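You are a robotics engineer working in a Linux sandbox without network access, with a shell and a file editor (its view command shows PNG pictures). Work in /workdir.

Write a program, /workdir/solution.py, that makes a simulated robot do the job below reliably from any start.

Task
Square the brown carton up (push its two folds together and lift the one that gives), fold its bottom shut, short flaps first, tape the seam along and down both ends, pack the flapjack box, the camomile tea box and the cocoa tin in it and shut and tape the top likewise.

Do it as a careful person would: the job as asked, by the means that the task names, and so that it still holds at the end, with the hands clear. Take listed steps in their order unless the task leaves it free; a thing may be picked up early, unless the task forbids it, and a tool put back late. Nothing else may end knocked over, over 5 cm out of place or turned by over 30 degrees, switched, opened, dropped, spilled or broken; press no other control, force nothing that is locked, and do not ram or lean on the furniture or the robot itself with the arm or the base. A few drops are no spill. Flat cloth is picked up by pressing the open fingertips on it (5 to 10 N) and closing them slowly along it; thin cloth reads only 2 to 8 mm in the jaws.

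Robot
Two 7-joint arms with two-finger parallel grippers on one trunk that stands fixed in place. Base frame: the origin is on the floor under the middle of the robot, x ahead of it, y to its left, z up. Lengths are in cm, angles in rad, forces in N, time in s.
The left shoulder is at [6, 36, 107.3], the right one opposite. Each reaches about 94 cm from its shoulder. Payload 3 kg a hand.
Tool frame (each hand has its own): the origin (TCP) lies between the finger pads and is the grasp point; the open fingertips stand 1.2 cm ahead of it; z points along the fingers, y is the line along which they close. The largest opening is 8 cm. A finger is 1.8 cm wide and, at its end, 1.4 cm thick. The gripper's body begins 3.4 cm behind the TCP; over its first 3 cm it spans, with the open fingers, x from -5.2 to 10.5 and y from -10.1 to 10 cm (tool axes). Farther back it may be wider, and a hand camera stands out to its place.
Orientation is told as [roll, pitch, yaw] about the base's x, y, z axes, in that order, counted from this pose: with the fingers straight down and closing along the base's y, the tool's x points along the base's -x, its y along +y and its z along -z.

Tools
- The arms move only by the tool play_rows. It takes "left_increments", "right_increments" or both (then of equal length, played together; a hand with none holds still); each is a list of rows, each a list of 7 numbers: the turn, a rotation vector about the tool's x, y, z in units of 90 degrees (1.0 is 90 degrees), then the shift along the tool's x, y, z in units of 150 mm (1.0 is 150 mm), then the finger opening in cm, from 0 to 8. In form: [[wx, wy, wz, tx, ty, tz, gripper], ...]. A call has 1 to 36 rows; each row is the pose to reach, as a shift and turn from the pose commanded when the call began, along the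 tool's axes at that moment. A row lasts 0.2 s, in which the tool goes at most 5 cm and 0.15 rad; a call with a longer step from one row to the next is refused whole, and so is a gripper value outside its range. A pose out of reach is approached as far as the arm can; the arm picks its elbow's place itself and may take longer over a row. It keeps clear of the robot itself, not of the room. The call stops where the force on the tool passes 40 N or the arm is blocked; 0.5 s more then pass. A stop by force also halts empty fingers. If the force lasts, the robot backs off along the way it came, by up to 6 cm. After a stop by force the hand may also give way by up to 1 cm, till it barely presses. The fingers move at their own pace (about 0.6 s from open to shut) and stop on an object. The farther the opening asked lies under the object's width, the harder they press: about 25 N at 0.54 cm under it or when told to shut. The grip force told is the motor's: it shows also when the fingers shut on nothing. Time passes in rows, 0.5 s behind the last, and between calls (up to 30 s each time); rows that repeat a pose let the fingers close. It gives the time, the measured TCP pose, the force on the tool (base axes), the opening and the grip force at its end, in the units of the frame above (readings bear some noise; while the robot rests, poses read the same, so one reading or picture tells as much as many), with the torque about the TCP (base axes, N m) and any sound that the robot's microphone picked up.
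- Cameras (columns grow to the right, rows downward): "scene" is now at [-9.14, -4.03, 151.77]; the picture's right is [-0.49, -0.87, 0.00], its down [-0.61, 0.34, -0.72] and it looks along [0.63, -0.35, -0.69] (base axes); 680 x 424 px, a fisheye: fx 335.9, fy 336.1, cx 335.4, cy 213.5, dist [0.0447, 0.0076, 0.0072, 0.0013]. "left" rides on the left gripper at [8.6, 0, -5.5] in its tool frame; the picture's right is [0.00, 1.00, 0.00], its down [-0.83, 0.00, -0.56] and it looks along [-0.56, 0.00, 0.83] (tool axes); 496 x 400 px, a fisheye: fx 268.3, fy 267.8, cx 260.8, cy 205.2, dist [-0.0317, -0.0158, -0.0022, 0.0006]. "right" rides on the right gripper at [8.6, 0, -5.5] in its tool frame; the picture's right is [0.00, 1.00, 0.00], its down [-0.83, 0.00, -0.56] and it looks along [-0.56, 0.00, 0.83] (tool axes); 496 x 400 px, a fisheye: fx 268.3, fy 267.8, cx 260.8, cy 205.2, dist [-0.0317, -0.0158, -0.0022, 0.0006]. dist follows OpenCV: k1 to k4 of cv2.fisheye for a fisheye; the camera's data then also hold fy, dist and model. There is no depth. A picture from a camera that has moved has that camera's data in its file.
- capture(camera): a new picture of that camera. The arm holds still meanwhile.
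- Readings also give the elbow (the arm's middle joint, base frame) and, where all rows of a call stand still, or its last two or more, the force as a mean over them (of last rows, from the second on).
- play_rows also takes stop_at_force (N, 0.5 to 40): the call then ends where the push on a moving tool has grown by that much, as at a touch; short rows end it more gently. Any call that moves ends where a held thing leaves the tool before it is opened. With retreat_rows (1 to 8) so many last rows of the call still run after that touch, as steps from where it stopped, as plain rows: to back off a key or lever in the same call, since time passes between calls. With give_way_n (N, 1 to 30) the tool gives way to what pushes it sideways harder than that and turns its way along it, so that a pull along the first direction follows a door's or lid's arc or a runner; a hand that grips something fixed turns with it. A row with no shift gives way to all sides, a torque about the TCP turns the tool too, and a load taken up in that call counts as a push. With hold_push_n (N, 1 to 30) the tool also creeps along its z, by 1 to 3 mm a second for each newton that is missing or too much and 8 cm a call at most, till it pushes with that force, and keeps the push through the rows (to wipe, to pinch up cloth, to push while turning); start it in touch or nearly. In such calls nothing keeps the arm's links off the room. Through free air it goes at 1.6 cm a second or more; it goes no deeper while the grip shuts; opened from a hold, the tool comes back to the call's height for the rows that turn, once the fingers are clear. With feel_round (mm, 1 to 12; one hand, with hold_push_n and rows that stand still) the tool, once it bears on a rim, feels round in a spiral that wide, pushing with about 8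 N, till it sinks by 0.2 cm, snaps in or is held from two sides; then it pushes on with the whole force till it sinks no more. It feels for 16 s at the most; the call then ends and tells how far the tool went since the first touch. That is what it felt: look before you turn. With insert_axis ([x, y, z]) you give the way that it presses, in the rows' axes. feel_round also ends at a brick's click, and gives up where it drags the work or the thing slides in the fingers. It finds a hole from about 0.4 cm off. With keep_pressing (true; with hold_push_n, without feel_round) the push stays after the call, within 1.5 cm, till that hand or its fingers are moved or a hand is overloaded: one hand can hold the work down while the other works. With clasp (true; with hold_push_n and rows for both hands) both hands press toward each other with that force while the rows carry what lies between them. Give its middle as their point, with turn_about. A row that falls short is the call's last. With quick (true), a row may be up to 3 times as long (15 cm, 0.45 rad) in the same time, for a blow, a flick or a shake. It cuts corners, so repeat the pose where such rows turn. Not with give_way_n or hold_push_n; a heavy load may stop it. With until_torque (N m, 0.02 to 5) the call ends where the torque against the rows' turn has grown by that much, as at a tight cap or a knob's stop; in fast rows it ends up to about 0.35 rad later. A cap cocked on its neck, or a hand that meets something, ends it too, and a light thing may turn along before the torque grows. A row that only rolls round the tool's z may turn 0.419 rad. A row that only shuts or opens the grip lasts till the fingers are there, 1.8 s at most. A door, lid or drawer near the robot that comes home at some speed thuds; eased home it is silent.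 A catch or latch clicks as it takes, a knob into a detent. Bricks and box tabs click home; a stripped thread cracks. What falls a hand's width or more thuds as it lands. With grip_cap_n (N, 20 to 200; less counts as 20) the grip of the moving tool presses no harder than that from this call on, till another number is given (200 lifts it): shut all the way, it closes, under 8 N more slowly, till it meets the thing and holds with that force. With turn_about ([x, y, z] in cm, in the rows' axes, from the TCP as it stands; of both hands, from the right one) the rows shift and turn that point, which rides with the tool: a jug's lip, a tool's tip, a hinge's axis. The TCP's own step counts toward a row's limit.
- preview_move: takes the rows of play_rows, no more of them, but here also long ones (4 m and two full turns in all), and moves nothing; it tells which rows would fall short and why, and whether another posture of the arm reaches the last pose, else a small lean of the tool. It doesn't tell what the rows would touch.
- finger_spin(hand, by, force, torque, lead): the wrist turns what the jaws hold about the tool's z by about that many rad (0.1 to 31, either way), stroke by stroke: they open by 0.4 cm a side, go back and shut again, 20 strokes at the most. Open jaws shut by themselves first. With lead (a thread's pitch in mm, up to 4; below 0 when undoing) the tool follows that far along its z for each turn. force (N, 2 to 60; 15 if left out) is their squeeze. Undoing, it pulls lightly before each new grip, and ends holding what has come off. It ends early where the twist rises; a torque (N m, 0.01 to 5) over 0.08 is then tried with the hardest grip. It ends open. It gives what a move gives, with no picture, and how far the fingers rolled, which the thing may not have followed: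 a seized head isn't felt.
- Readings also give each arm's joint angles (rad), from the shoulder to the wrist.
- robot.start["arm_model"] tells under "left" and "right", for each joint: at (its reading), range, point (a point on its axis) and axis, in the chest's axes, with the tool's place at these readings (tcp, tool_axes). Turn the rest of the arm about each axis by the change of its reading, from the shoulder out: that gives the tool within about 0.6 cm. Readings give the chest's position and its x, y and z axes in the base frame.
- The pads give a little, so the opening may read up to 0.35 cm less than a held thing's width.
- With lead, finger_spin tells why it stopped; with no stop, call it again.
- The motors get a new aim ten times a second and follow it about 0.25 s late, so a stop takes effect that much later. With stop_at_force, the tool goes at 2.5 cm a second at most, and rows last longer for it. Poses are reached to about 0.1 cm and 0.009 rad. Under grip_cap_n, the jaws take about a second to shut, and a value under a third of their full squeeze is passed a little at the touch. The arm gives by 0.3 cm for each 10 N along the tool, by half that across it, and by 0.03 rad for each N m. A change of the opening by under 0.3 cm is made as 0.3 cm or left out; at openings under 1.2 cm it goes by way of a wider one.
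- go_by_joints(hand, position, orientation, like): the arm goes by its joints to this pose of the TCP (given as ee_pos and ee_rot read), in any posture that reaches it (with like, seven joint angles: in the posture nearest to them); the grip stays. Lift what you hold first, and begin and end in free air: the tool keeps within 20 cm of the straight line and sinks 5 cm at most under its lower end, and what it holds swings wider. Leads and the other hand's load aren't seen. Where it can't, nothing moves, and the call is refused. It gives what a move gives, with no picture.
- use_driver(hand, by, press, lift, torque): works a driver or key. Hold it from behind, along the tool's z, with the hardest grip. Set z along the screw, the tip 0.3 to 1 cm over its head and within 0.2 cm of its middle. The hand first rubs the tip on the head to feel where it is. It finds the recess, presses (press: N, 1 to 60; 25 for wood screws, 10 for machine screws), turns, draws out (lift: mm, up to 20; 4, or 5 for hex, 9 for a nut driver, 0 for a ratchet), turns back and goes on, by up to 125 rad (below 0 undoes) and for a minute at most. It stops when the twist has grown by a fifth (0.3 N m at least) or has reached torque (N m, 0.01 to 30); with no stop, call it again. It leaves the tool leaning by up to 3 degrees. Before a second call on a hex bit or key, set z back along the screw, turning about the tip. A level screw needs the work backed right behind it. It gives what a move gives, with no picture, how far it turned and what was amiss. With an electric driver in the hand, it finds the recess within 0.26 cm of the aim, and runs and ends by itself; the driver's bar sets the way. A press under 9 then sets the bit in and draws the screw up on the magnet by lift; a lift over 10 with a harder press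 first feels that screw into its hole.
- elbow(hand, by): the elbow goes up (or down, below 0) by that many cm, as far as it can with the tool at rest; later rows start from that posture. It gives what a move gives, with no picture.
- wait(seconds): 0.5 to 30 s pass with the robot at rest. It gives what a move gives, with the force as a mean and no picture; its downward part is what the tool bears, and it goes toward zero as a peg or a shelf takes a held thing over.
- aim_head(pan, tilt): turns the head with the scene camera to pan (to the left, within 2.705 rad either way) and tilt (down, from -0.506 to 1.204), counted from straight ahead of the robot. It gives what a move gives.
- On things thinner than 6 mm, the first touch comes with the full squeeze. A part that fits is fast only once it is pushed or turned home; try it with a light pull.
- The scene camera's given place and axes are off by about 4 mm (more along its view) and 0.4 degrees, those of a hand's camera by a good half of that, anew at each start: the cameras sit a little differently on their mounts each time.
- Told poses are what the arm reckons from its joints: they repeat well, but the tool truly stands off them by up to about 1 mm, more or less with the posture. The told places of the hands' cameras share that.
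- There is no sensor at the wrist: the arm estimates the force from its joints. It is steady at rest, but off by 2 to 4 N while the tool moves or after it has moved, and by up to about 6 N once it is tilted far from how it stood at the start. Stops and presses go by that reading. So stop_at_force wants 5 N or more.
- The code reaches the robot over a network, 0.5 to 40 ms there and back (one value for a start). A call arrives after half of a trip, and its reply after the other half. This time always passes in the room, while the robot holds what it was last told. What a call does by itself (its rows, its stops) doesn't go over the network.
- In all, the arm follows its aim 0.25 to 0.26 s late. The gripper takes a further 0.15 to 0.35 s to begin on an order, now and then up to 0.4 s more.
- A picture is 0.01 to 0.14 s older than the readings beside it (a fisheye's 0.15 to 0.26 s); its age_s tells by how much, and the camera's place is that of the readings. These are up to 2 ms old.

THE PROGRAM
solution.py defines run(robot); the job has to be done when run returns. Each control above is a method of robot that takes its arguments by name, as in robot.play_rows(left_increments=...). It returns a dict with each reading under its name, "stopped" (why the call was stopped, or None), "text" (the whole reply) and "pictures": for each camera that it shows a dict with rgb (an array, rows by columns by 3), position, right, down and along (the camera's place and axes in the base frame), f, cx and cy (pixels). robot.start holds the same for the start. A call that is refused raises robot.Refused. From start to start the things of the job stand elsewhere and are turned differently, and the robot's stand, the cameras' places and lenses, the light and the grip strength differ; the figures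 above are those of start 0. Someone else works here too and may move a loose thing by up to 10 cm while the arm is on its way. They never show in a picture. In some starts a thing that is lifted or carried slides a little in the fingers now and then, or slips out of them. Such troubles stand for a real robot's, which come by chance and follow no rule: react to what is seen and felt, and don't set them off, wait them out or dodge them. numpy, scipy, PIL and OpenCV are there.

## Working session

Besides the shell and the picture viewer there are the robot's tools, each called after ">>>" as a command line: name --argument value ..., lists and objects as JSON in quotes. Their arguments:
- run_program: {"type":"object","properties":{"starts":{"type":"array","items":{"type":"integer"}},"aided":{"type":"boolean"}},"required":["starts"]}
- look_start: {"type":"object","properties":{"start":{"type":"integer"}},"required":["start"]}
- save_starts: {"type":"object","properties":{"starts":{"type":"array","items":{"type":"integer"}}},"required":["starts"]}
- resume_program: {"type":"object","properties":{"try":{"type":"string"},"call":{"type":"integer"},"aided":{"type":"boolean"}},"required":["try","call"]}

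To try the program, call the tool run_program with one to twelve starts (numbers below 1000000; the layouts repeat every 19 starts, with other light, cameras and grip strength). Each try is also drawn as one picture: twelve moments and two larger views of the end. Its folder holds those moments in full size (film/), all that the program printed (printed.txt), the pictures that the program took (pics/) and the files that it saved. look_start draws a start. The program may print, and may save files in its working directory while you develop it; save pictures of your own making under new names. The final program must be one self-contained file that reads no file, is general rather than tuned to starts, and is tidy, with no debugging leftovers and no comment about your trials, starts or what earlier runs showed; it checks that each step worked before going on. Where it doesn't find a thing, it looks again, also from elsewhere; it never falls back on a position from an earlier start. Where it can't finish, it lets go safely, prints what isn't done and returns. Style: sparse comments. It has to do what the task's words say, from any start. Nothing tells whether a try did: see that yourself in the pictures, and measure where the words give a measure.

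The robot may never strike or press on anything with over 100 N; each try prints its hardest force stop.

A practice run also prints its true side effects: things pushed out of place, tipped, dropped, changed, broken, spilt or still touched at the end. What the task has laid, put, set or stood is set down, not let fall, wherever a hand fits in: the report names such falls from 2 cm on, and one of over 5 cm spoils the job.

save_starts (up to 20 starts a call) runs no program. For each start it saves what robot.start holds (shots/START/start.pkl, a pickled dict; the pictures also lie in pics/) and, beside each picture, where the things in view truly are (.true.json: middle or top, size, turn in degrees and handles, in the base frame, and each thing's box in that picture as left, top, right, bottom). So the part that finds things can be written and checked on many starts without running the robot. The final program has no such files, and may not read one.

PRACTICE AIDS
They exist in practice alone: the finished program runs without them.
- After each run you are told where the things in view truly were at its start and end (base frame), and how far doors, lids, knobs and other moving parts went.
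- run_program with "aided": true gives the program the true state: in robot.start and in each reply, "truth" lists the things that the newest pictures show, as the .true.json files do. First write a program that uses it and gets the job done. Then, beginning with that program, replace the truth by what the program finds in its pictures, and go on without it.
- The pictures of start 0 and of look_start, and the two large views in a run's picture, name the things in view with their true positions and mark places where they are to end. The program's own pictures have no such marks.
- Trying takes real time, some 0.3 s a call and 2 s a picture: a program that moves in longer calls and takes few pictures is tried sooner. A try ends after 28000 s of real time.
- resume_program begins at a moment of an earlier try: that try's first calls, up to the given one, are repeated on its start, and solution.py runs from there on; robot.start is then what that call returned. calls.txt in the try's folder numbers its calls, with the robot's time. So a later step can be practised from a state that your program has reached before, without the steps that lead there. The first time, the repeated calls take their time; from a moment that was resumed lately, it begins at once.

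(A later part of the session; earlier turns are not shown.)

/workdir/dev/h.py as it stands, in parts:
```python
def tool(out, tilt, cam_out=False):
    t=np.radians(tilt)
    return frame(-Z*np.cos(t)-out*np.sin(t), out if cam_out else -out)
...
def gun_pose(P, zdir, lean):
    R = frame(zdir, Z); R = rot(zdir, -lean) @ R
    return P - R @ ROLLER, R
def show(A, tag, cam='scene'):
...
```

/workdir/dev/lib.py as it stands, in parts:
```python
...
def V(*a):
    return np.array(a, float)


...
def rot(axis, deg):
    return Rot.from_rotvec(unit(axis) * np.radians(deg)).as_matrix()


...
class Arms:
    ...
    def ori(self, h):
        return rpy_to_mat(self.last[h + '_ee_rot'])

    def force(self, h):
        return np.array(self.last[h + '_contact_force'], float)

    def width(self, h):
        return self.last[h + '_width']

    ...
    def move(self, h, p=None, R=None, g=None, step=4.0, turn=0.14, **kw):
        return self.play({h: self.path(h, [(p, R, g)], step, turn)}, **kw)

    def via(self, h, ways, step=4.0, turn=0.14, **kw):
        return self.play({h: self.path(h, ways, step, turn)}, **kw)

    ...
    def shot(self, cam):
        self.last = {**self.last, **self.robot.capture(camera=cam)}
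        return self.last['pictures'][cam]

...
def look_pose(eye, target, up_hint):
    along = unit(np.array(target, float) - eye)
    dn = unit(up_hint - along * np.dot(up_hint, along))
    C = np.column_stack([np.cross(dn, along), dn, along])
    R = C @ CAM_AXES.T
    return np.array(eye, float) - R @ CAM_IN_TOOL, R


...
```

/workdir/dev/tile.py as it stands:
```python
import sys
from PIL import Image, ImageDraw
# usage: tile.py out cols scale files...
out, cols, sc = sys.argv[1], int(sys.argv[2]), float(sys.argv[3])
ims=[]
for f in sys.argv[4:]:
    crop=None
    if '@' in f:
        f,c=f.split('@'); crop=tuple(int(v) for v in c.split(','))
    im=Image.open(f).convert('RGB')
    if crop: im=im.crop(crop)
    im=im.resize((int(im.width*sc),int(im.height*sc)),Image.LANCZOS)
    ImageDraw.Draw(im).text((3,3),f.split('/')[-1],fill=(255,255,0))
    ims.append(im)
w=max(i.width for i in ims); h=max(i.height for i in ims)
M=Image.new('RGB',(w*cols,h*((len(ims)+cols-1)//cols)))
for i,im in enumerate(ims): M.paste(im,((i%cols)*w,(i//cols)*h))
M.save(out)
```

>>> resume_program --try "029_start1" --call 255 --aided true

```text
start 1: the program ran to its end; ended at 326 s after 47 calls; force stops 0; side effects: none; picture: runs/031_start1/film.png
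truly, at the start (base frame, cm): brown carton middle [66.6, -15.1, 74.2], turned -87.0 degrees; flapjack box middle [71.8, 6.3, 76.1], turned 152.0 degrees; brown carton inside top [61.7, -15.3, 81.8], turned -87.0 degrees; camomile tea box middle [86.4, 13.5, 76.4], turned -152.0 degrees; cocoa tin middle [60.6, 16.3, 76.8], turned 78.0 degrees; brown carton back bottom flap middle [58.1, -30.5, 75.1], turned to 0.0 degrees (shut 90.0, open 0.0); brown carton back wall middle [67.5, -30.0, 75.1], turned to 178.0 degrees (shut 90.0, open 0.0); brown carton front bottom flap middle [57.3, -15.6, 74.2], turned to 0.0 degrees (shut 90.0, open 0.0); brown carton back top flap middle [76.8, -29.5, 75.1], turned to 0.0 degrees (shut 90.0, open 0.0); brown carton left bottom flap middle [57.5, -12.0, 74.8], turned to 0.0 degrees (shut 90.0, open 0.0); brown carton left wall middle [66.4, -11.5, 74.8], turned to 2.0 degrees (shut 90.0, open 0.0); brown carton front top flap middle [76.0, -14.5, 74.2], turned to 0.0 degrees (shut 90.0, open 0.0); brown carton left top flap middle [75.4, -11.0, 74.8], turned to 0.0 degrees (shut 90.0, open 0.0); red tape gun middle [81.9, -57.9, 76.9], turned 28.0 degrees
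truly, at the end (base frame, cm): brown carton middle [54.3, -8.5, 87.1], turned -30.0 degrees; flapjack box middle [71.1, 37.1, 76.1], turned -180.0 degrees; camomile tea box middle [85.2, 31.8, 76.4], turned -173.0 degrees; cocoa tin middle [56.0, 37.1, 76.8], turned 78.0 degrees; brown carton right bottom flap middle [64.9, -5.5, 92.4], turned to 88.8 degrees (shut 90.0, open 0.0); brown carton back bottom flap middle [61.0, 1.9, 95.0], turned to 53.1 degrees (shut 90.0, open 0.0); brown carton right wall middle [68.1, -7.5, 87.1], turned to 87.4 degrees (shut 90.0, open 0.0); brown carton front bottom flap middle [55.8, -5.8, 95.0], turned to 52.8 degrees (shut 90.0, open 0.0); brown carton back wall middle [62.5, 4.5, 87.1], turned to 92.6 degrees (shut 90.0, open 0.0); brown carton left bottom flap middle [51.9, 1.5, 92.4], turned to 88.8 degrees (shut 90.0, open 0.0); brown carton right top flap middle [68.1, -7.5, 78.2], turned to -0.0 degrees (shut 90.0, open 0.0); brown carton back top flap middle [62.5, 4.5, 77.8], turned to 0.9 degrees (shut 90.0, open 0.0); brown carton left wall middle [48.7, 3.6, 87.1], turned to 87.4 degrees (shut 90.0, open 0.0); brown carton front top flap middle [54.4, -8.4, 77.8], turned to 1.2 degrees (shut 90.0, open 0.0); brown carton left top flap middle [48.7, 3.6, 78.2], turned to 0.0 degrees (shut 90.0, open 0.0); red tape gun middle [90.9, -31.9, 76.9], turned 104.0 degrees
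truly, parts that move: brown carton back bottom flap turns from 90 (shut) to 0 (open) degrees: 0 at the start, 0 to 90.3 on the way, 53.1 at the end; brown carton back wall turns from 90 (shut) to 0 (open) degrees: 178 at the start, 92.6 to 178 on the way, 92.6 at the end; brown carton front bottom flap turns from 90 (shut) to 0 (open) degrees: 0 at the start, 0 to 90.3 on the way, 52.8 at the end; brown carton back top flap turns from 90 (shut) to 0 (open) degrees: 0 at the start, -1.5 to 2.9 on the way, 0.9 at the end; brown carton left bottom flap turns from 90 (shut) to 0 (open) degrees: 0 at the start, 0 to 90 on the way, 88.8 at the end; brown carton left wall turns from 90 (shut) to 0 (open) degrees: 2 at the start, 2 to 87.4 on the way, 87.4 at the end; brown carton front top flap turns from 90 (shut) to 0 (open) degrees: 0 at the start, 0 to 2.2 on the way, 1.2 at the end; brown carton left top flap turns from 90 (shut) to 0 (open) degrees: 0 at the start, 0 to 0 on the way, 0 at the end
7  0.8] FL[-0.9  2.9 13.2] T[0.19 0.09 0.  ] w0.00 c[-51.5  40.7 -10.7] piv 112.5 tw -109.4 bbf=90 btf=-1 fbf=53 ftf=2 ([54.5, -9.0, 87.1], -34.0)  
-12.7 -0.5 30 FR[-2.6 -1.4  3.8] FL[-0.7  3.1 12.7] T[ 0.11 -0.33 -0.08] w0.00 c[-58.2  34.3 -10.8] piv 121.6 tw -119.9 bbf=90 btf=-1 fbf=53 ftf=2 ([54.5, -9.0, 87.1], -34.0)  
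-12.1 -1.5 42 FR[-1.1 -2.4  1.8] FL[-0.7  3.1 13.3] T[ 0.2   0.12 -0.11] w0.00 c[-64.   25.5 -10.5] piv 129.7 tw -131.8 bbf=90 btf=-1 fbf=53 ftf=2 ([54.5, -9.0, 87.1], -34.0)  
-11.9 -3 45 FR[-0.4 -2.1  1.9] FL[-0.6  3.1 13.2] T[ 0.21  0.14 -0.01] w0.00 c[-64.2  24.2 -10.5] piv 131.2 tw -134.7 bbf=90 btf=-1 fbf=53 ftf=2 ([54.5, -9.0, 87.1], -34.0)  
-11.9 -4.8 45 FR[-0.8 -1.5  1. ] FL[-0.7  3.1 13.1] T[ 0.18  0.07 -0.12] w0.00 c[-62.9  25.4 -10.6] piv 131.2 tw -134.7 bbf=90 btf=-1 fbf=53 ftf=2 ([54.5, -9.0, 87.1], -34.0)  
-11.9 -4.8 36 FR[-0.7 -1.9  1.8] FL[-1.   3.4 13.4] T[ 0.26 -0.07  0.03] w0.00 c[-57.9  31.9 -10.8] piv 125.9 tw -125.8 bbf=90 btf=-1 fbf=53 ftf=2 ([54.5, -9.0, 87.1], -34.0)  
-11.9 -4.8 30 FR[-1.6 -1.9  2.9] FL[-0.9  3.2 13.2] T[ 0.18 -0.3  -0.02] w0.00 c[-53.9  35.9 -10.9] piv 121.3 tw -119.6 bbf=90 btf=-1 fbf=53 ftf=2 ([54.5, -9.0, 87.1], -34.0)  
-11.9 -4.8 24 FR[-2.   0.   4.4] FL[-0.8  3.2 13.5] T[ 0.13 -0.39 -0.04] w0.00 c[-49.6  39.5 -10.7] piv 116.5 tw -113.8 bbf=90 btf=-1 fbf=53 ftf=2 ([54.5, -9.0, 87.1], -34.0)  
-11.9 -4.8 18 FR[-2.3 -1.7  4.1] FL[-0.7  3.2 12.8] T[ 0.09 -0.48  0.12] w0.00 c[-45.   42.4 -11. ] piv 110.7 tw -107.9 bbf=90 btf=-1 fbf=53 ftf=2 ([54.5, -9.0, 87.1], -34.0)  
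-14 -4.8 18 FR[-0.7 -2.   2.9] FL[-1.   2.9 12.4] T[ 0.12  0.03 -0.15] w0.00 c[-45.8  44.2 -11. ] piv 110.8 tw -108.0 bbf=90 btf=-1 fbf=53 ftf=2 ([54.5, -9.0, 87.1], -34.0)  
-17 -4.8 18 FR[-3.  -0.4  3.9] FL[-0.4  2.5 12.7] T[ 0.01 -0.35  0.04] w0.00 c[-46.8  47.1 -10.9] piv 110.8 tw -108.0 bbf=90 btf=-1 fbf=53 ftf=2 ([54.5, -9.0, 87.1], -34.0)  
-20 2 18 FR[-2.2 -2.1  3.2] FL[-1.4  1.8 12.1] T[ 0.08 -0.25  0.07] w0.00 c[-54.1  47.8 -11. ] piv 110.8 tw -108.0 bbf=90 btf=-1 fbf=53 ftf=2 ([54.5, -9.0, 87.1], -34.0)  
look FR[-2.4 -2.9  1.7] FL[-2.1  3.3  1.2] T[-0.04 -0.06  0.04] w0.00 bbf=53 btf=1 fbf=53 ftf=1 ([54.3, -8.5, 87.1], -30.0)  
SHORT left [74.7 -5.9 97.9] [70.8 -3.7 98.8] 10 ['n: row 9 (row 9: the arm is stretched; short by 1.1 cm and 0.035 rad)']
look FR[-2.3 -1.6  1.6] FL[-0.4  0.2  1.4] T[-0.03 -0.07 -0.02] w0.00 c[-50.9  38.5   9. ] piv 110.7 tw -107.9 bbf=53 btf=1 fbf=53 ftf=1 ([54.3, -8.5, 87.1], -30.0)
```

```bash
cd /workdir && cut -c1-175 runs/031_start1/printed.txt | head -9; python3 dev/tile.py /tmp/b.png 2 1.5 runs/031_start1/pics/*_left.png
```

```text
11.7 1.15 -15 FR[-2.5 -2.1  4.5] FL[-1.8  3.3  8. ] T[-0.08 -0.3   0.01] w0.00 c[-27.5  28.3 -10.8] piv 72.4 tw -75.1 bbf=88 btf=2 fbf=89 ftf=1 ([56.2, -11.0, 87.1], -27.0)  
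10.5 1.15 -10 FR[-2.2 -0.5  3.5] FL[-1.2  3.5  7.9] T[-0.17 -0.07 -0.04] w0.00 c[-29.9  28.7 -10.6] piv 77.5 tw -79.7 bbf=88 btf=2 fbf=89 ftf=1 ([56.2, -11.0, 87.1], -27.0)  
9 0.85 -5 FR[-2.5 -2.4  2.3] FL[-1.5  3.5  7.9] T[ 0.05 -0.13 -0.04] w0.00 c[-32.4  28.9 -10.7] piv 83.5 tw -84.7 bbf=88 btf=2 fbf=89 ftf=1 ([56.2, -11.0, 87.1], -27.0)  
3 0.85 5 FR[-0.7 -0.4  2.8] FL[-2.1  3.8  8.3] T[ 0.09 -0.15 -0.07] w0.00 bbf=88 btf=2 fbf=89 ftf=1 ([56.2, -11.0, 87.1], -27.0)  
-4 0.85 10 FR[-1.3 -2.6  1.5] FL[-1.2  2.2 12.8] T[0.15 0.05 0.  ] w0.00 c[-42.7  36.9 -10.5] piv 102.4 tw -100.1 bbf=90 btf=-1 fbf=53 ftf=2 ([54.5, -9.0, 87.1], -34.0)  
-11 0.9 12 FR[-1.3 -1.5  1.5] FL[-0.9  2.8 12.3] T[0.11 0.03 0.07] w0.00 c[-45.4  43.1 -10.4] piv 104.3 tw -101.7 bbf=90 btf=-1 fbf=53 ftf=2 ([54.5, -9.0, 87.1], -34.0)  
-12.1 0.8 15 FR[-1.5 -3.   1.8] FL[-0.8  2.3 13.8] T[ 0.12 -0.07  0.12] w0.00 c[-48.   42.5 -10.7] piv 107.5 tw -104.7 bbf=90 btf=-1 fbf=53 ftf=2 ([54.5, -9.0, 87.1], -34.0)  
-12.7 0.3 20 FR[-0.2 -1.7  0.8] FL[-0.9  2.9 13.2] T[0.19 0.09 0.  ] w0.00 c[-51.5  40.7 -10.7] piv 112.5 tw -109.4 bbf=90 btf=-1 fbf=53 ftf=2 ([54.5, -9.0, 87.1], -34.0)  
-12.7 -0.5 30 FR[-2.6 -1.4  3.8] FL[-0.7  3.1 12.7] T[ 0.11 -0.33 -0.08] w0.00 c[-58.2  34.3 -10.8] piv 121.6 tw -119.9 bbf=90 btf=-1 fbf=53 ftf=2 ([54.5, -9.0, 87.1], -34.0) 
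```

View /tmp/b.png

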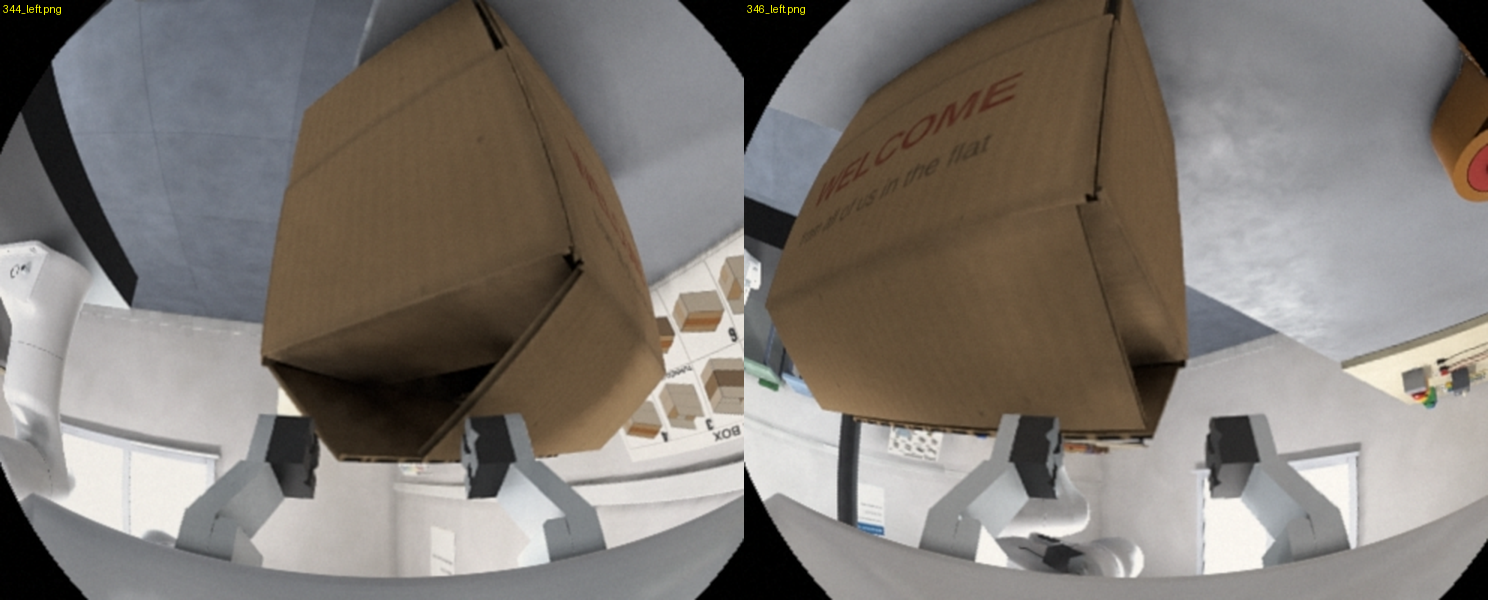

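```bash
cd /workdir && ls runs/031_start1/film; sed -n '228,260p' runs/031_start1/calls.txt | tr '\n' ';'; echo; sed -n '228,260p' runs/029_start1/calls.txt | tr '\n' ';'; python3 dev/tile.py /tmp/a.png 3 0.8 $(ls runs/031_start1/film/* | sed -n '1,6p')
```

```text
00_227s.png
01_251s.png
02_270s.png
03_274s.png
04_290s.png
05_295s.png
06_301s.png
07_304s.png
08_307s.png
09_310s.png
10_314s.png
11_326s.png
228 237.8 s play_rows;229 237.8 s capture;230 238.8 s play_rows;231 238.8 s capture;232 238.8 s capture;233 241.8 s play_rows;234 243.3 s play_rows;235 243.3 s capture;236 248.7 s play_rows;237 248.7 s capture;238 251.4 s play_rows;239 251.5 s capture;240 254.3 s play_rows;241 254.3 s capture;242 255.7 s play_rows;243 255.7 s capture;244 256.7 s play_rows;245 256.7 s capture;246 257.6 s play_rows;247 257.7 s capture;248 258.6 s play_rows;249 258.7 s capture;250 260.0 s play_rows;251 260.0 s capture;252 261.4 s play_rows;253 261.4 s capture;254 262.8 s play_rows;255 262.8 s capture;256 270.3 s play_rows;257 270.4 s capture;258 272.1 s play_rows;259 272.1 s capture;260 274.1 s play_rows;
228 237.8 s play_rows;229 237.8 s capture;230 238.8 s play_rows;231 238.8 s capture;232 238.8 s capture;233 241.8 s play_rows;234 243.3 s play_rows;235 243.3 s capture;236 248.7 s play_rows;237 248.7 s capture;238 251.4 s play_rows;239 251.5 s capture;240 255.2 s play_rows;241 255.2 s capture;242 256.6 s play_rows;243 256.6 s capture;244 257.6 s play_rows;245 257.6 s capture;246 258.6 s play_rows;247 258.6 s capture;248 259.5 s play_rows;249 259.6 s capture;250 260.9 s play_rows;251 260.9 s capture;252 262.3 s play_rows;253 262.3 s capture;254 263.7 s play_rows;255 263.7 s capture;256 265.2 s play_rows;257 265.3 s capture;258 267.8 s play_rows;259 267.9 s capture;260 271.2 s play_rows;
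```

View /tmp/a.png

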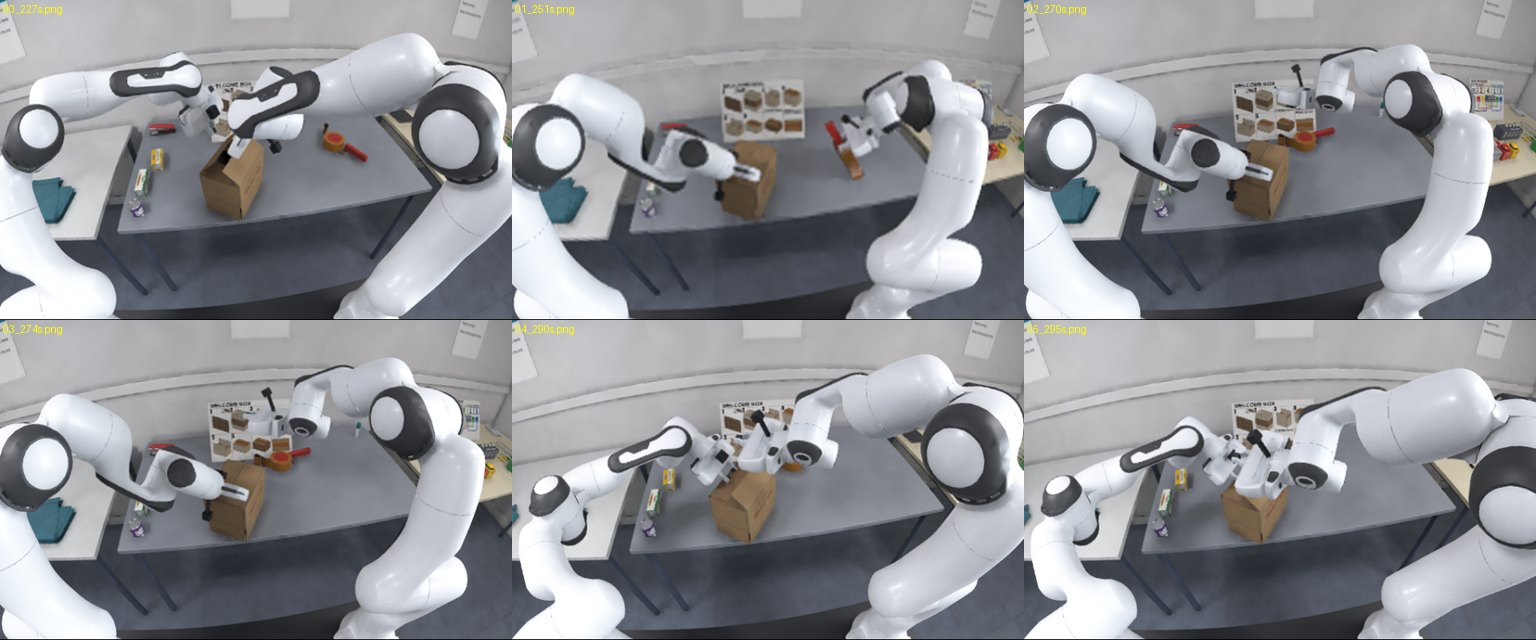

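>>> resume_program --try "029_start1" --call 254 --aided true

```text
start 1: the program ran to its end; ended at 322 s after 47 calls; force stops 0; side effects: welcome gun is still touched; picture: runs/032_start1/film.png
truly, at the start (base frame, cm): brown carton middle [66.6, -15.1, 74.2], turned -87.0 degrees; flapjack box middle [71.8, 6.3, 76.1], turned 152.0 degrees; brown carton inside top [61.7, -15.3, 81.8], turned -87.0 degrees; camomile tea box middle [86.4, 13.5, 76.4], turned -152.0 degrees; cocoa tin middle [60.6, 16.3, 76.8], turned 78.0 degrees; brown carton back bottom flap middle [58.1, -30.5, 75.1], turned to 0.0 degrees (shut 90.0, open 0.0); brown carton back wall middle [67.5, -30.0, 75.1], turned to 178.0 degrees (shut 90.0, open 0.0); brown carton front bottom flap middle [57.3, -15.6, 74.2], turned to 0.0 degrees (shut 90.0, open 0.0); brown carton back top flap middle [76.8, -29.5, 75.1], turned to 0.0 degrees (shut 90.0, open 0.0); brown carton left bottom flap middle [57.5, -12.0, 74.8], turned to 0.0 degrees (shut 90.0, open 0.0); brown carton left wall middle [66.4, -11.5, 74.8], turned to 2.0 degrees (shut 90.0, open 0.0); brown carton front top flap middle [76.0, -14.5, 74.2], turned to 0.0 degrees (shut 90.0, open 0.0); brown carton left top flap middle [75.4, -11.0, 74.8], turned to 0.0 degrees (shut 90.0, open 0.0); red tape gun middle [81.9, -57.9, 76.9], turned 28.0 degrees
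truly, at the end (base frame, cm): brown carton middle [56.2, -10.9, 87.1], turned -27.0 degrees; flapjack box middle [71.1, 37.1, 76.1], turned -180.0 degrees; brown carton inside top [59.6, -4.1, 92.1], turned -27.0 degrees; camomile tea box middle [85.2, 31.8, 76.4], turned -173.0 degrees; cocoa tin middle [56.0, 37.1, 76.8], turned 78.0 degrees; red tape gun middle [42.6, -18.0, 110.4], turned -30.0 degrees; brown carton right bottom flap middle [66.6, -7.4, 92.3], turned to 89.8 degrees (shut 90.0, open 0.0); brown carton back bottom flap middle [62.0, -0.9, 92.7], turned to 90.1 degrees (shut 90.0, open 0.0); brown carton right wall middle [69.9, -9.3, 87.1], turned to 87.4 degrees (shut 90.0, open 0.0); brown carton back wall middle [63.7, 2.5, 87.1], turned to 92.6 degrees (shut 90.0, open 0.0); brown carton front bottom flap middle [57.9, -7.5, 92.7], turned to 90.1 degrees (shut 90.0, open 0.0); brown carton left bottom flap middle [53.3, -1.0, 92.3], turned to 89.8 degrees (shut 90.0, open 0.0); brown carton right top flap middle [69.9, -9.3, 78.2], turned to -0.0 degrees (shut 90.0, open 0.0); brown carton back top flap middle [63.6, 2.4, 77.8], turned to 1.3 degrees (shut 90.0, open 0.0); brown carton left wall middle [50.0, 0.8, 87.1], turned to 87.4 degrees (shut 90.0, open 0.0); brown carton front top flap middle [56.2, -10.9, 77.8], turned to 1.1 degrees (shut 90.0, open 0.0)
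truly, parts that move: brown carton back bottom flap turns from 90 (shut) to 0 (open) degrees: 0 at the start, 0 to 90.3 on the way, 90.1 at the end; brown carton back wall turns from 90 (shut) to 0 (open) degrees: 178 at the start, 92.6 to 178 on the way, 92.6 at the end; brown carton front bottom flap turns from 90 (shut) to 0 (open) degrees: 0 at the start, 0 to 90.3 on the way, 90.1 at the end; brown carton back top flap turns from 90 (shut) to 0 (open) degrees: 0 at the start, 0 to 2.9 on the way, 1.3 at the end; brown carton left bottom flap turns from 90 (shut) to 0 (open) degrees: 0 at the start, 0 to 90 on the way, 89.8 at the end; brown carton left wall turns from 90 (shut) to 0 (open) degrees: 2 at the start, 2 to 87.4 on the way, 87.4 at the end; brown carton front top flap turns from 90 (shut) to 0 (open) degrees: 0 at the start, 0 to 1.6 on the way, 1.1 at the end; brown carton left top flap turns from 90 (shut) to 0 (open) degrees: 0 at the start, 0 to 0 on the way, 0 at the end
.1], -27.0)  
-12.7 0.3 20 FR[-0.9 -3.5 -3.3] FL[-0.5  2.5 17.5] T[0.19 0.03 0.24] w2.20 c[-4.2  1.7  0.1] piv 0.5 tw 10.4 bbf=90 btf=1 fbf=90 ftf=1 ([56.2, -10.9, 87.1], -27.0)  
-12.7 -0.5 30 FR[-1.5 -0.3 -1.2] FL[-1.4  1.4 17.7] T[ 0.09 -0.14  0.29] w2.20 c[-4.2  1.8 -0. ] piv 0.3 tw 10.6 bbf=90 btf=1 fbf=90 ftf=1 ([56.2, -10.9, 87.1], -27.0)  
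-12.1 -1.5 42 FR[-1.7 -0.9 -3.3] FL[-1.6  1.5 17.7] T[0.17 0.07 0.6 ] w2.20 c[-4.2  1.6  0. ] piv 0.5 tw 9.5 bbf=90 btf=1 fbf=90 ftf=1 ([56.2, -10.9, 87.1], -27.0)  
-11.9 -3 45 FR[-3.   0.  -1.8] FL[-1.5  1.4 17.1] T[ 0.18 -0.1   0.53] w2.24 c[-4.2  1.6  0. ] piv 0.3 tw 8.9 bbf=90 btf=1 fbf=90 ftf=1 ([56.2, -10.9, 87.1], -27.0)  
-11.9 -4.8 45 FR[-3.3  0.   0. ] FL[-0.3  2.2 19.2] T[ 0.31 -0.19  0.7 ] w2.24 c[-4.2  1.6 -0. ] piv -0.7 tw 9.2 bbf=90 btf=1 fbf=90 ftf=1 ([56.2, -10.9, 87.1], -27.0)  ['heard: rip, snap']
-11.9 -4.8 36 FR[-4.6 -0.1 -1.5] FL[-0.5  2.3 18.5] T[ 0.1  -0.08  0.6 ] w2.28 c[-4.3  1.6 -0.1] piv -0.8 tw 7.7 bbf=90 btf=1 fbf=90 ftf=1 ([56.2, -10.9, 87.1], -27.0)  
-11.9 -4.8 30 FR[-3.6 -0.2 -3.5] FL[-0.3  2.2 18.6] T[-0.05 -0.08  0.64] w2.32 c[-4.3  1.5 -0. ] piv -0.3 tw 6.7 bbf=90 btf=1 fbf=90 ftf=1 ([56.2, -10.9, 87.1], -27.0)  
-11.9 -4.8 24 FR[-5.7  1.6  0.2] FL[-0.4  3.  18.9] T[ 0.02 -0.02  0.59] w2.32 c[-4.3  1.5  0. ] piv -0.1 tw 6.9 bbf=90 btf=1 fbf=90 ftf=1 ([56.2, -10.9, 87.1], -27.0)  
-11.9 -4.8 18 FR[-6.2  1.8  4.6] FL[-0.2  3.  18.7] T[ 0.02 -0.1   0.73] w2.36 c[-4.3  1.4 -0. ] piv -0.7 tw 5.9 bbf=90 btf=1 fbf=90 ftf=1 ([56.2, -10.9, 87.1], -27.0)  
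-14 -4.8 18 FR[ 0.2 -1.5 -2.1] FL[ 0.1  3.1 19. ] T[ 0.21 -0.03  0.11] w2.20 c[-4.3  1.6 -0.1] piv -0.6 tw 9.3 bbf=90 btf=1 fbf=90 ftf=1 ([56.2, -10.9, 87.1], -27.0)  
-17 -4.8 18 FR[-1.5 -0.6  0.6] FL[ 0.4  3.6 17.8] T[ 0.12 -0.33  0.17] w2.20 c[-4.3  1.6 -0. ] piv -0.6 tw 9.3 bbf=90 btf=1 fbf=90 ftf=1 ([56.2, -10.9, 87.1], -27.0)  
-20 2 18 FR[-0.6 -0.9 -0.1] FL[-0.3  2.5 18.4] T[ 0.17 -0.37  0.18] w2.20 c[-4.3  1.8 -0. ] piv -0.9 tw 10.3 bbf=90 btf=1 fbf=90 ftf=1 ([56.2, -10.9, 87.1], -27.0)  
look FR[-3.  -0.1 -0.3] FL[-1.9  3.6  0.6] T[-0.05 -0.37  0.2 ] w2.20 c[-4.3  1.7 -0. ] piv -0.3 tw 9.8 bbf=90 btf=1 fbf=90 ftf=1 ([56.2, -10.9, 87.1], -27.0)  
SHORT left [74.7 -5.9 97.9] [70.9 -3.6 98.4] 10 ['n: row 9 (row 9: the arm is stretched; short by 1.1 cm and 0.035 rad)']
look FR[-2.7 -0.5 -1. ] FL[ 0.2  1.5 -0.5] T[-0.03 -0.25  0.13] w2.20 c[-4.3  1.7 -0.1] piv -0.9 tw 10.0 bbf=90 btf=1 fbf=90 ftf=1 ([56.2, -10.9, 87.1], -27.0)
```

```bash
cd /workdir && cut -c1-70,125-200 runs/032_start1/printed.txt | head -8; python3 dev/tile.py /tmp/b.png 2 1.5 runs/032_start1/pics/*_left.png
```

```text
11.7 1.15 -15 FR[-0.6 -1.6 -4. ] FL[-2.5  3.5 11.8] T[ 0.15 -0.01  0.03 fbf=90 ftf=1 ([56.2, -10.9, 87.1], -27.0)  
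10.5 1.15 -10 FR[ 0.4 -4.6 -4.1] FL[-3.3  3.8 12.2] T[ 0.38 -0.    0.03 fbf=90 ftf=1 ([56.2, -10.9, 87.1], -27.0)  
9 0.85 -5 FR[-1.9 -2.6  1.6] FL[-2.7  3.7 11.3] T[-0.12 -0.11  0.13] wf=90 ftf=1 ([56.2, -10.9, 87.1], -27.0)  
3 0.85 5 FR[-2.7 -2.  -2.1] FL[-3.1  3.8 12.1] T[-0.07 -0.11  0.17] w2=90 ftf=1 ([56.2, -10.9, 87.1], -27.0)  ['heard: snap, rip, rip, rip']
-4 0.85 10 FR[-0.8 -1.1 -1.1] FL[ 0.2  1.7 18.1] T[ 0.14 -0.23  0.08] fbf=90 ftf=1 ([56.2, -10.9, 87.1], -27.0)  
-11 0.9 12 FR[-0.9 -2.2 -2.7] FL[ 0.1  2.  17.4] T[ 0.11 -0.01  0.19] bf=90 ftf=1 ([56.2, -10.9, 87.1], -27.0)  ['heard: snap']
-12.1 0.8 15 FR[-0.6 -2.3 -2.1] FL[-0.2  2.3 18. ] T[0.17 0.02 0.11] wbf=90 ftf=1 ([56.2, -10.9, 87.1], -27.0)  
-12.7 0.3 20 FR[-0.9 -3.5 -3.3] FL[-0.5  2.5 17.5] T[0.19 0.03 0.24] wf=90 ftf=1 ([56.2, -10.9, 87.1], -27.0)  
```

View /tmp/b.png

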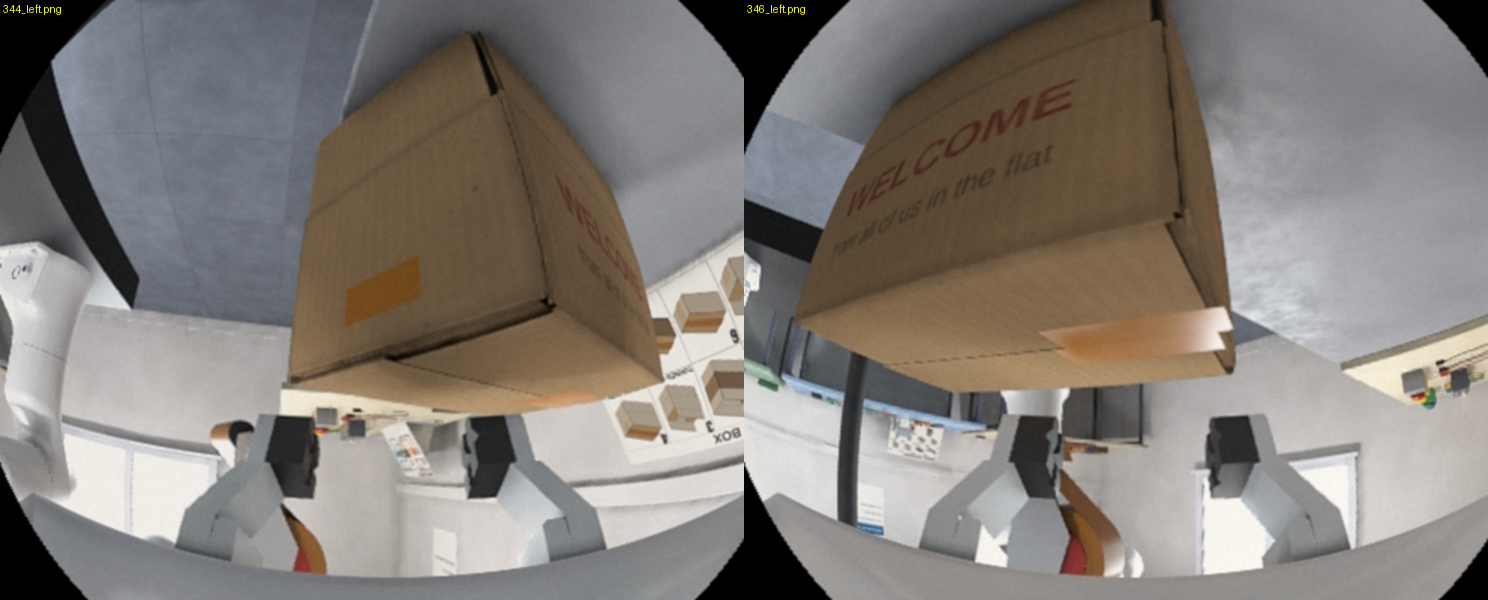

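```bash
cd /workdir && cat > dev/e10.py <<'E'
def run(robot):
    A = Arms(robot)
    M=V(60,-4.2,74); s=rot(Z,-27)@X; t=np.cross(Z,s)
    A.g['left']=2.5
    def G(x,z,l,step=0.5,tag=''):
        A.move('right',*gun_pose(M+s*x+Z*(19+z),t,l),step=step,turn=0.06)
        F=A.force('right'); T=A.ori('right').T@np.array(A.last['right_torque'])
        print(x,z,l,'Fs %.1f Fz %.1f T %.2f w%.2f'%(F@s,F[2],T[2],A.width('right')),[l[7:] for l in A.last['text'].split('\n') if 'heard' in l] or '')
    for w in [(13.2,-7,-25),(11.7,-7,-25),(11.7,-4,-25),(11.7,-0.6,-25),(11.75,0.1,-25),(11.55,0.45,-25),(11,0.6,-22),(10,0.6,-15),(7,0.55,-5),(3,0.55,5)]: G(*w)
    A.via('left',[(A.p['left']+Z*1.5,),(A.p['left']+Z*6-s*3+t*6,)],step=1)
    R=tool(t,50,True); q=M+t*6.3+Z*19-R@V(0.9,0,1.2)
    A.via('left',[(q+Z*5+t*6,R,4.0),(q+Z*0.5,)]); A.move('left',q-Z*0.4,step=0.3)
    for w in [(-3,0.55,8),(-8,0.55,12),(-11,0.55,18),(-11.8,0.45,28),(-12.1,0.1,42),(-11.9,-0.7,55),(-11.75,-3,62),(-11.75,-5,62),(-11.75,-7,62),(-11.75,-7,52),(-11.75,-7,44),(-11.75,-7,36),(-14,-7,36),(-19,-7,36),(-20,2,18)]: G(*w)
    A.move('left',q+Z*3+t*4)
    A.via('right',[(A.p['right']-t*20+s*10,)],step=2)
    pl,Rl=look_pose(M+t*12+Z*24-s*22,M+Z*17-s*11,Z)
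    A.move('left',pl,Rl); show(A,'look','left')
    pl2,Rl2=look_pose(M+t*16+Z*25,M+Z*17,Z)
    pl,Rl=look_pose(M+t*17+Z*20+s*21,M+Z*15+s*6,Z)
    A.via('left',[(pl2+Z*3,Rl2),(pl,Rl)]); show(A,'look','left'); A.shot('scene')
E
cat dev/lib.py dev/h.py dev/e10.py > solution.py
```

```text
(no output)
```

>>> resume_program --try "029_start1" --call 242 --aided true

```text
start 1: the program ran to its end; ended at 332 s after 35 calls; force stops 0; side effects: none; picture: runs/033_start1/film.png
truly, at the start (base frame, cm): brown carton middle [66.6, -15.1, 74.2], turned -87.0 degrees; flapjack box middle [71.8, 6.3, 76.1], turned 152.0 degrees; brown carton inside top [61.7, -15.3, 81.8], turned -87.0 degrees; camomile tea box middle [86.4, 13.5, 76.4], turned -152.0 degrees; cocoa tin middle [60.6, 16.3, 76.8], turned 78.0 degrees; brown carton back bottom flap middle [58.1, -30.5, 75.1], turned to 0.0 degrees (shut 90.0, open 0.0); brown carton back wall middle [67.5, -30.0, 75.1], turned to 178.0 degrees (shut 90.0, open 0.0); brown carton front bottom flap middle [57.3, -15.6, 74.2], turned to 0.0 degrees (shut 90.0, open 0.0); brown carton back top flap middle [76.8, -29.5, 75.1], turned to 0.0 degrees (shut 90.0, open 0.0); brown carton left bottom flap middle [57.5, -12.0, 74.8], turned to 0.0 degrees (shut 90.0, open 0.0); brown carton left wall middle [66.4, -11.5, 74.8], turned to 2.0 degrees (shut 90.0, open 0.0); brown carton front top flap middle [76.0, -14.5, 74.2], turned to 0.0 degrees (shut 90.0, open 0.0); brown carton left top flap middle [75.4, -11.0, 74.8], turned to 0.0 degrees (shut 90.0, open 0.0); red tape gun middle [81.9, -57.9, 76.9], turned 28.0 degrees
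truly, at the end (base frame, cm): brown carton middle [54.2, -7.6, 87.1], turned -18.0 degrees; flapjack box middle [71.1, 37.1, 76.1], turned -180.0 degrees; camomile tea box middle [85.2, 31.8, 76.4], turned -173.0 degrees; cocoa tin middle [56.0, 37.1, 76.8], turned 78.0 degrees; brown carton right bottom flap middle [64.0, -2.5, 92.4], turned to 88.8 degrees (shut 90.0, open 0.0); brown carton right wall middle [67.6, -3.8, 87.1], turned to 87.4 degrees (shut 90.0, open 0.0); brown carton back bottom flap middle [58.6, 4.0, 95.0], turned to 53.1 degrees (shut 90.0, open 0.0); brown carton front bottom flap middle [55.2, -4.7, 95.0], turned to 52.8 degrees (shut 90.0, open 0.0); brown carton back wall middle [59.6, 6.9, 87.1], turned to 92.6 degrees (shut 90.0, open 0.0); brown carton right top flap middle [67.5, -3.8, 78.2], turned to -0.0 degrees (shut 90.0, open 0.0); brown carton left bottom flap middle [49.8, 1.8, 92.4], turned to 88.8 degrees (shut 90.0, open 0.0); brown carton back top flap middle [59.6, 6.8, 77.8], turned to 0.9 degrees (shut 90.0, open 0.0); brown carton left wall middle [46.3, 3.1, 87.1], turned to 87.4 degrees (shut 90.0, open 0.0); brown carton front top flap middle [54.3, -7.5, 77.8], turned to 1.2 degrees (shut 90.0, open 0.0); brown carton left top flap middle [46.3, 3.1, 78.2], turned to 0.0 degrees (shut 90.0, open 0.0); carton leaflet middle [105.5, -16.2, 87.3], turned -94.0 degrees
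truly, parts that move: brown carton back bottom flap turns from 90 (shut) to 0 (open) degrees: 0 at the start, 0 to 90.3 on the way, 53.1 at the end; brown carton back wall turns from 90 (shut) to 0 (open) degrees: 178 at the start, 92.6 to 178 on the way, 92.6 at the end; brown carton front bottom flap turns from 90 (shut) to 0 (open) degrees: 0 at the start, 0 to 90.3 on the way, 52.8 at the end; brown carton back top flap turns from 90 (shut) to 0 (open) degrees: 0 at the start, -1.6 to 2.9 on the way, 0.9 at the end; brown carton left bottom flap turns from 90 (shut) to 0 (open) degrees: 0 at the start, 0 to 90 on the way, 88.8 at the end; brown carton left wall turns from 90 (shut) to 0 (open) degrees: 2 at the start, 2 to 87.4 on the way, 87.4 at the end; brown carton front top flap turns from 90 (shut) to 0 (open) degrees: 0 at the start, 0 to 2 on the way, 1.2 at the end; brown carton left top flap turns from 90 (shut) to 0 (open) degrees: 0 at the start, 0 to 0 on the way, 0 at the end
13.2 -7 -25 Fs -0.7 Fz 1.9 T -0.03 w0.00 
11.7 -7 -25 Fs -1.1 Fz 1.5 T 0.11 w0.00 
11.7 -4 -25 Fs -1.3 Fz -0.5 T -0.04 w0.00 
11.7 -0.6 -25 Fs 2.2 Fz -1.0 T 0.05 w0.00 
11.75 0.1 -25 Fs 2.1 Fz 0.0 T 0.00 w0.00 
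11.55 0.45 -25 Fs 1.0 Fz 0.5 T -0.06 w0.00 
11 0.6 -22 Fs -0.3 Fz 2.9 T 0.16 w0.00 
10 0.6 -15 Fs -1.7 Fz 3.2 T -0.01 w0.00 
7 0.55 -5 Fs -0.1 Fz 3.0 T 0.03 w0.00 
3 0.55 5 Fs -0.5 Fz 3.0 T -0.06 w0.00 
-3 0.55 8 Fs 0.4 Fz 3.1 T 0.01 w0.00 
-8 0.55 12 Fs 0.4 Fz 1.2 T 0.04 w0.00 
-11 0.55 18 Fs -0.1 Fz 2.6 T 0.08 w0.00 
-11.8 0.45 28 Fs 0.1 Fz 1.9 T 0.01 w0.00 
-12.1 0.1 42 Fs 0.5 Fz 1.4 T 0.08 w0.00 
-11.9 -0.7 55 Fs 0.4 Fz 2.6 T -0.02 w0.00 
-11.75 -3 62 Fs 0.5 Fz 2.9 T -0.00 w0.00 
-11.75 -5 62 Fs 0.4 Fz 3.4 T 0.03 w0.00 
-11.75 -7 62 Fs -1.2 Fz 4.5 T -0.04 w0.00 
-11.75 -7 52 Fs -1.8 Fz 4.8 T 0.12 w0.00 
-11.75 -7 44 Fs -0.1 Fz 3.1 T -0.09 w0.00 
-11.75 -7 36 Fs -2.2 Fz 3.9 T 0.07 w0.00 
-14 -7 36 Fs -2.0 Fz 4.1 T 0.00 w0.00 
-19 -7 36 Fs -1.3 Fz 3.8 T 0.05 w0.00 
-20 2 18 Fs -0.6 Fz 2.7 T 0.06 w0.00 
look FR[-1.8 -1.1  1.8] FL[-1.6  3.8  0.7] T[ 0.02 -0.11  0.04] w0.00 bbf=53 btf=1 fbf=53 ftf=1 ([53.9, -7.5, 87.1], -18.0)  
SHORT left [77.1 -2.3 95.9] [70.5 -0.7 98.2] 20 ['n: row 10 (row 10: the arm is stretched; short by 2.1 cm and 0.105 rad)']
look FR[-0.2 -0.2  3.2] FL[0.6 1.7 0.3] T[ 0.15 -0.18 -0.02] w0.00 bbf=53 btf=1 fbf=53 ftf=1 ([54.2, -7.6, 87.1], -18.0)
```

```bash
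cd /workdir && python3 dev/tile.py /tmp/b.png 3 1.1 runs/033_start1/pics/*_left.png $(ls runs/033_start1/pics/*_scene.png | tail -1)@100,0,596,400
```

```text
(no output)
```

View /tmp/b.png

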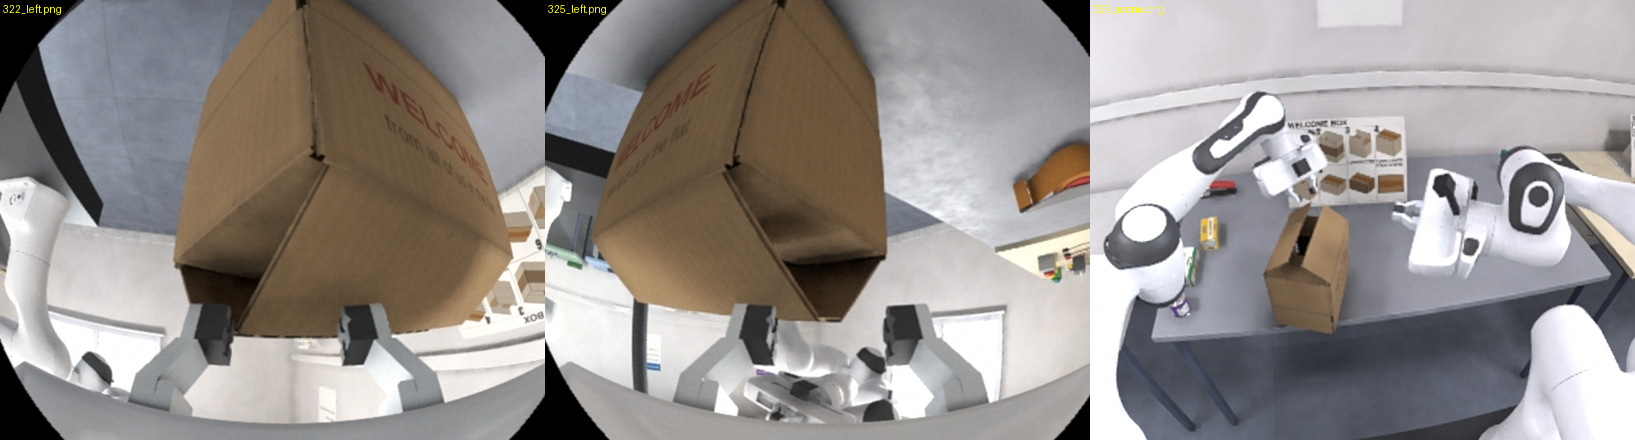

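```bash
cd /workdir && for r in 029 030 031 032 033; do sed -n '236,243p' runs/${r}_start1/calls.txt | tr '\n' ';'; echo; done; ls runs/033_start1/film;  python3 dev/tile.py /tmp/a.png 3 0.8 $(ls runs/033_start1/film/* | sed -n '1,3p')
```

```text
236 248.7 s play_rows;237 248.7 s capture;238 251.4 s play_rows;239 251.5 s capture;240 255.2 s play_rows;241 255.2 s capture;242 256.6 s play_rows;243 256.6 s capture;
236 248.7 s play_rows;237 248.7 s capture;238 251.4 s play_rows;239 251.5 s capture;240 255.2 s play_rows;241 255.2 s capture;242 256.6 s play_rows;243 256.6 s capture;
236 248.7 s play_rows;237 248.7 s capture;238 251.4 s play_rows;239 251.5 s capture;240 254.3 s play_rows;241 254.3 s capture;242 255.7 s play_rows;243 255.7 s capture;
236 248.7 s play_rows;237 248.7 s capture;238 251.4 s play_rows;239 251.5 s capture;240 255.2 s play_rows;241 255.2 s capture;242 256.6 s play_rows;243 256.6 s capture;
236 248.7 s play_rows;237 248.7 s capture;238 251.4 s play_rows;239 251.5 s capture;240 254.5 s play_rows;241 254.5 s capture;242 255.8 s play_rows;243 262.4 s play_rows;
00_227s.png
01_239s.png
02_251s.png
03_251s.png
04_265s.png
05_282s.png
06_298s.png
07_315s.png
08_332s.png
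09_332s.png
10_332s.png
11_332s.png
```

View /tmp/a.png

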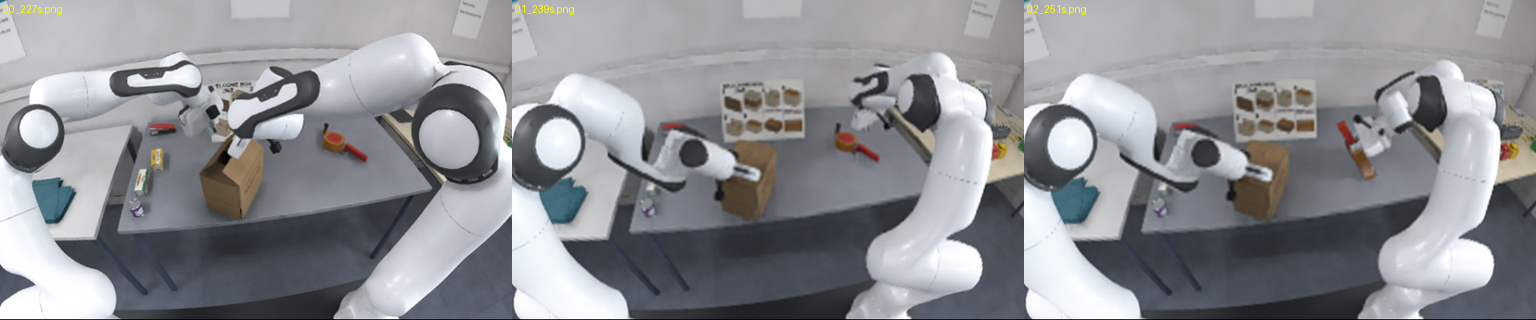

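```bash
cd /workdir
sed -i "s/    A.g\['left'\]=2.5/    A.g['left']=2.5\n    if A.width('right')<1: return/" dev/e10.py; cat dev/lib.py dev/h.py dev/e10.py > solution.py
```

```text
(no output)
```

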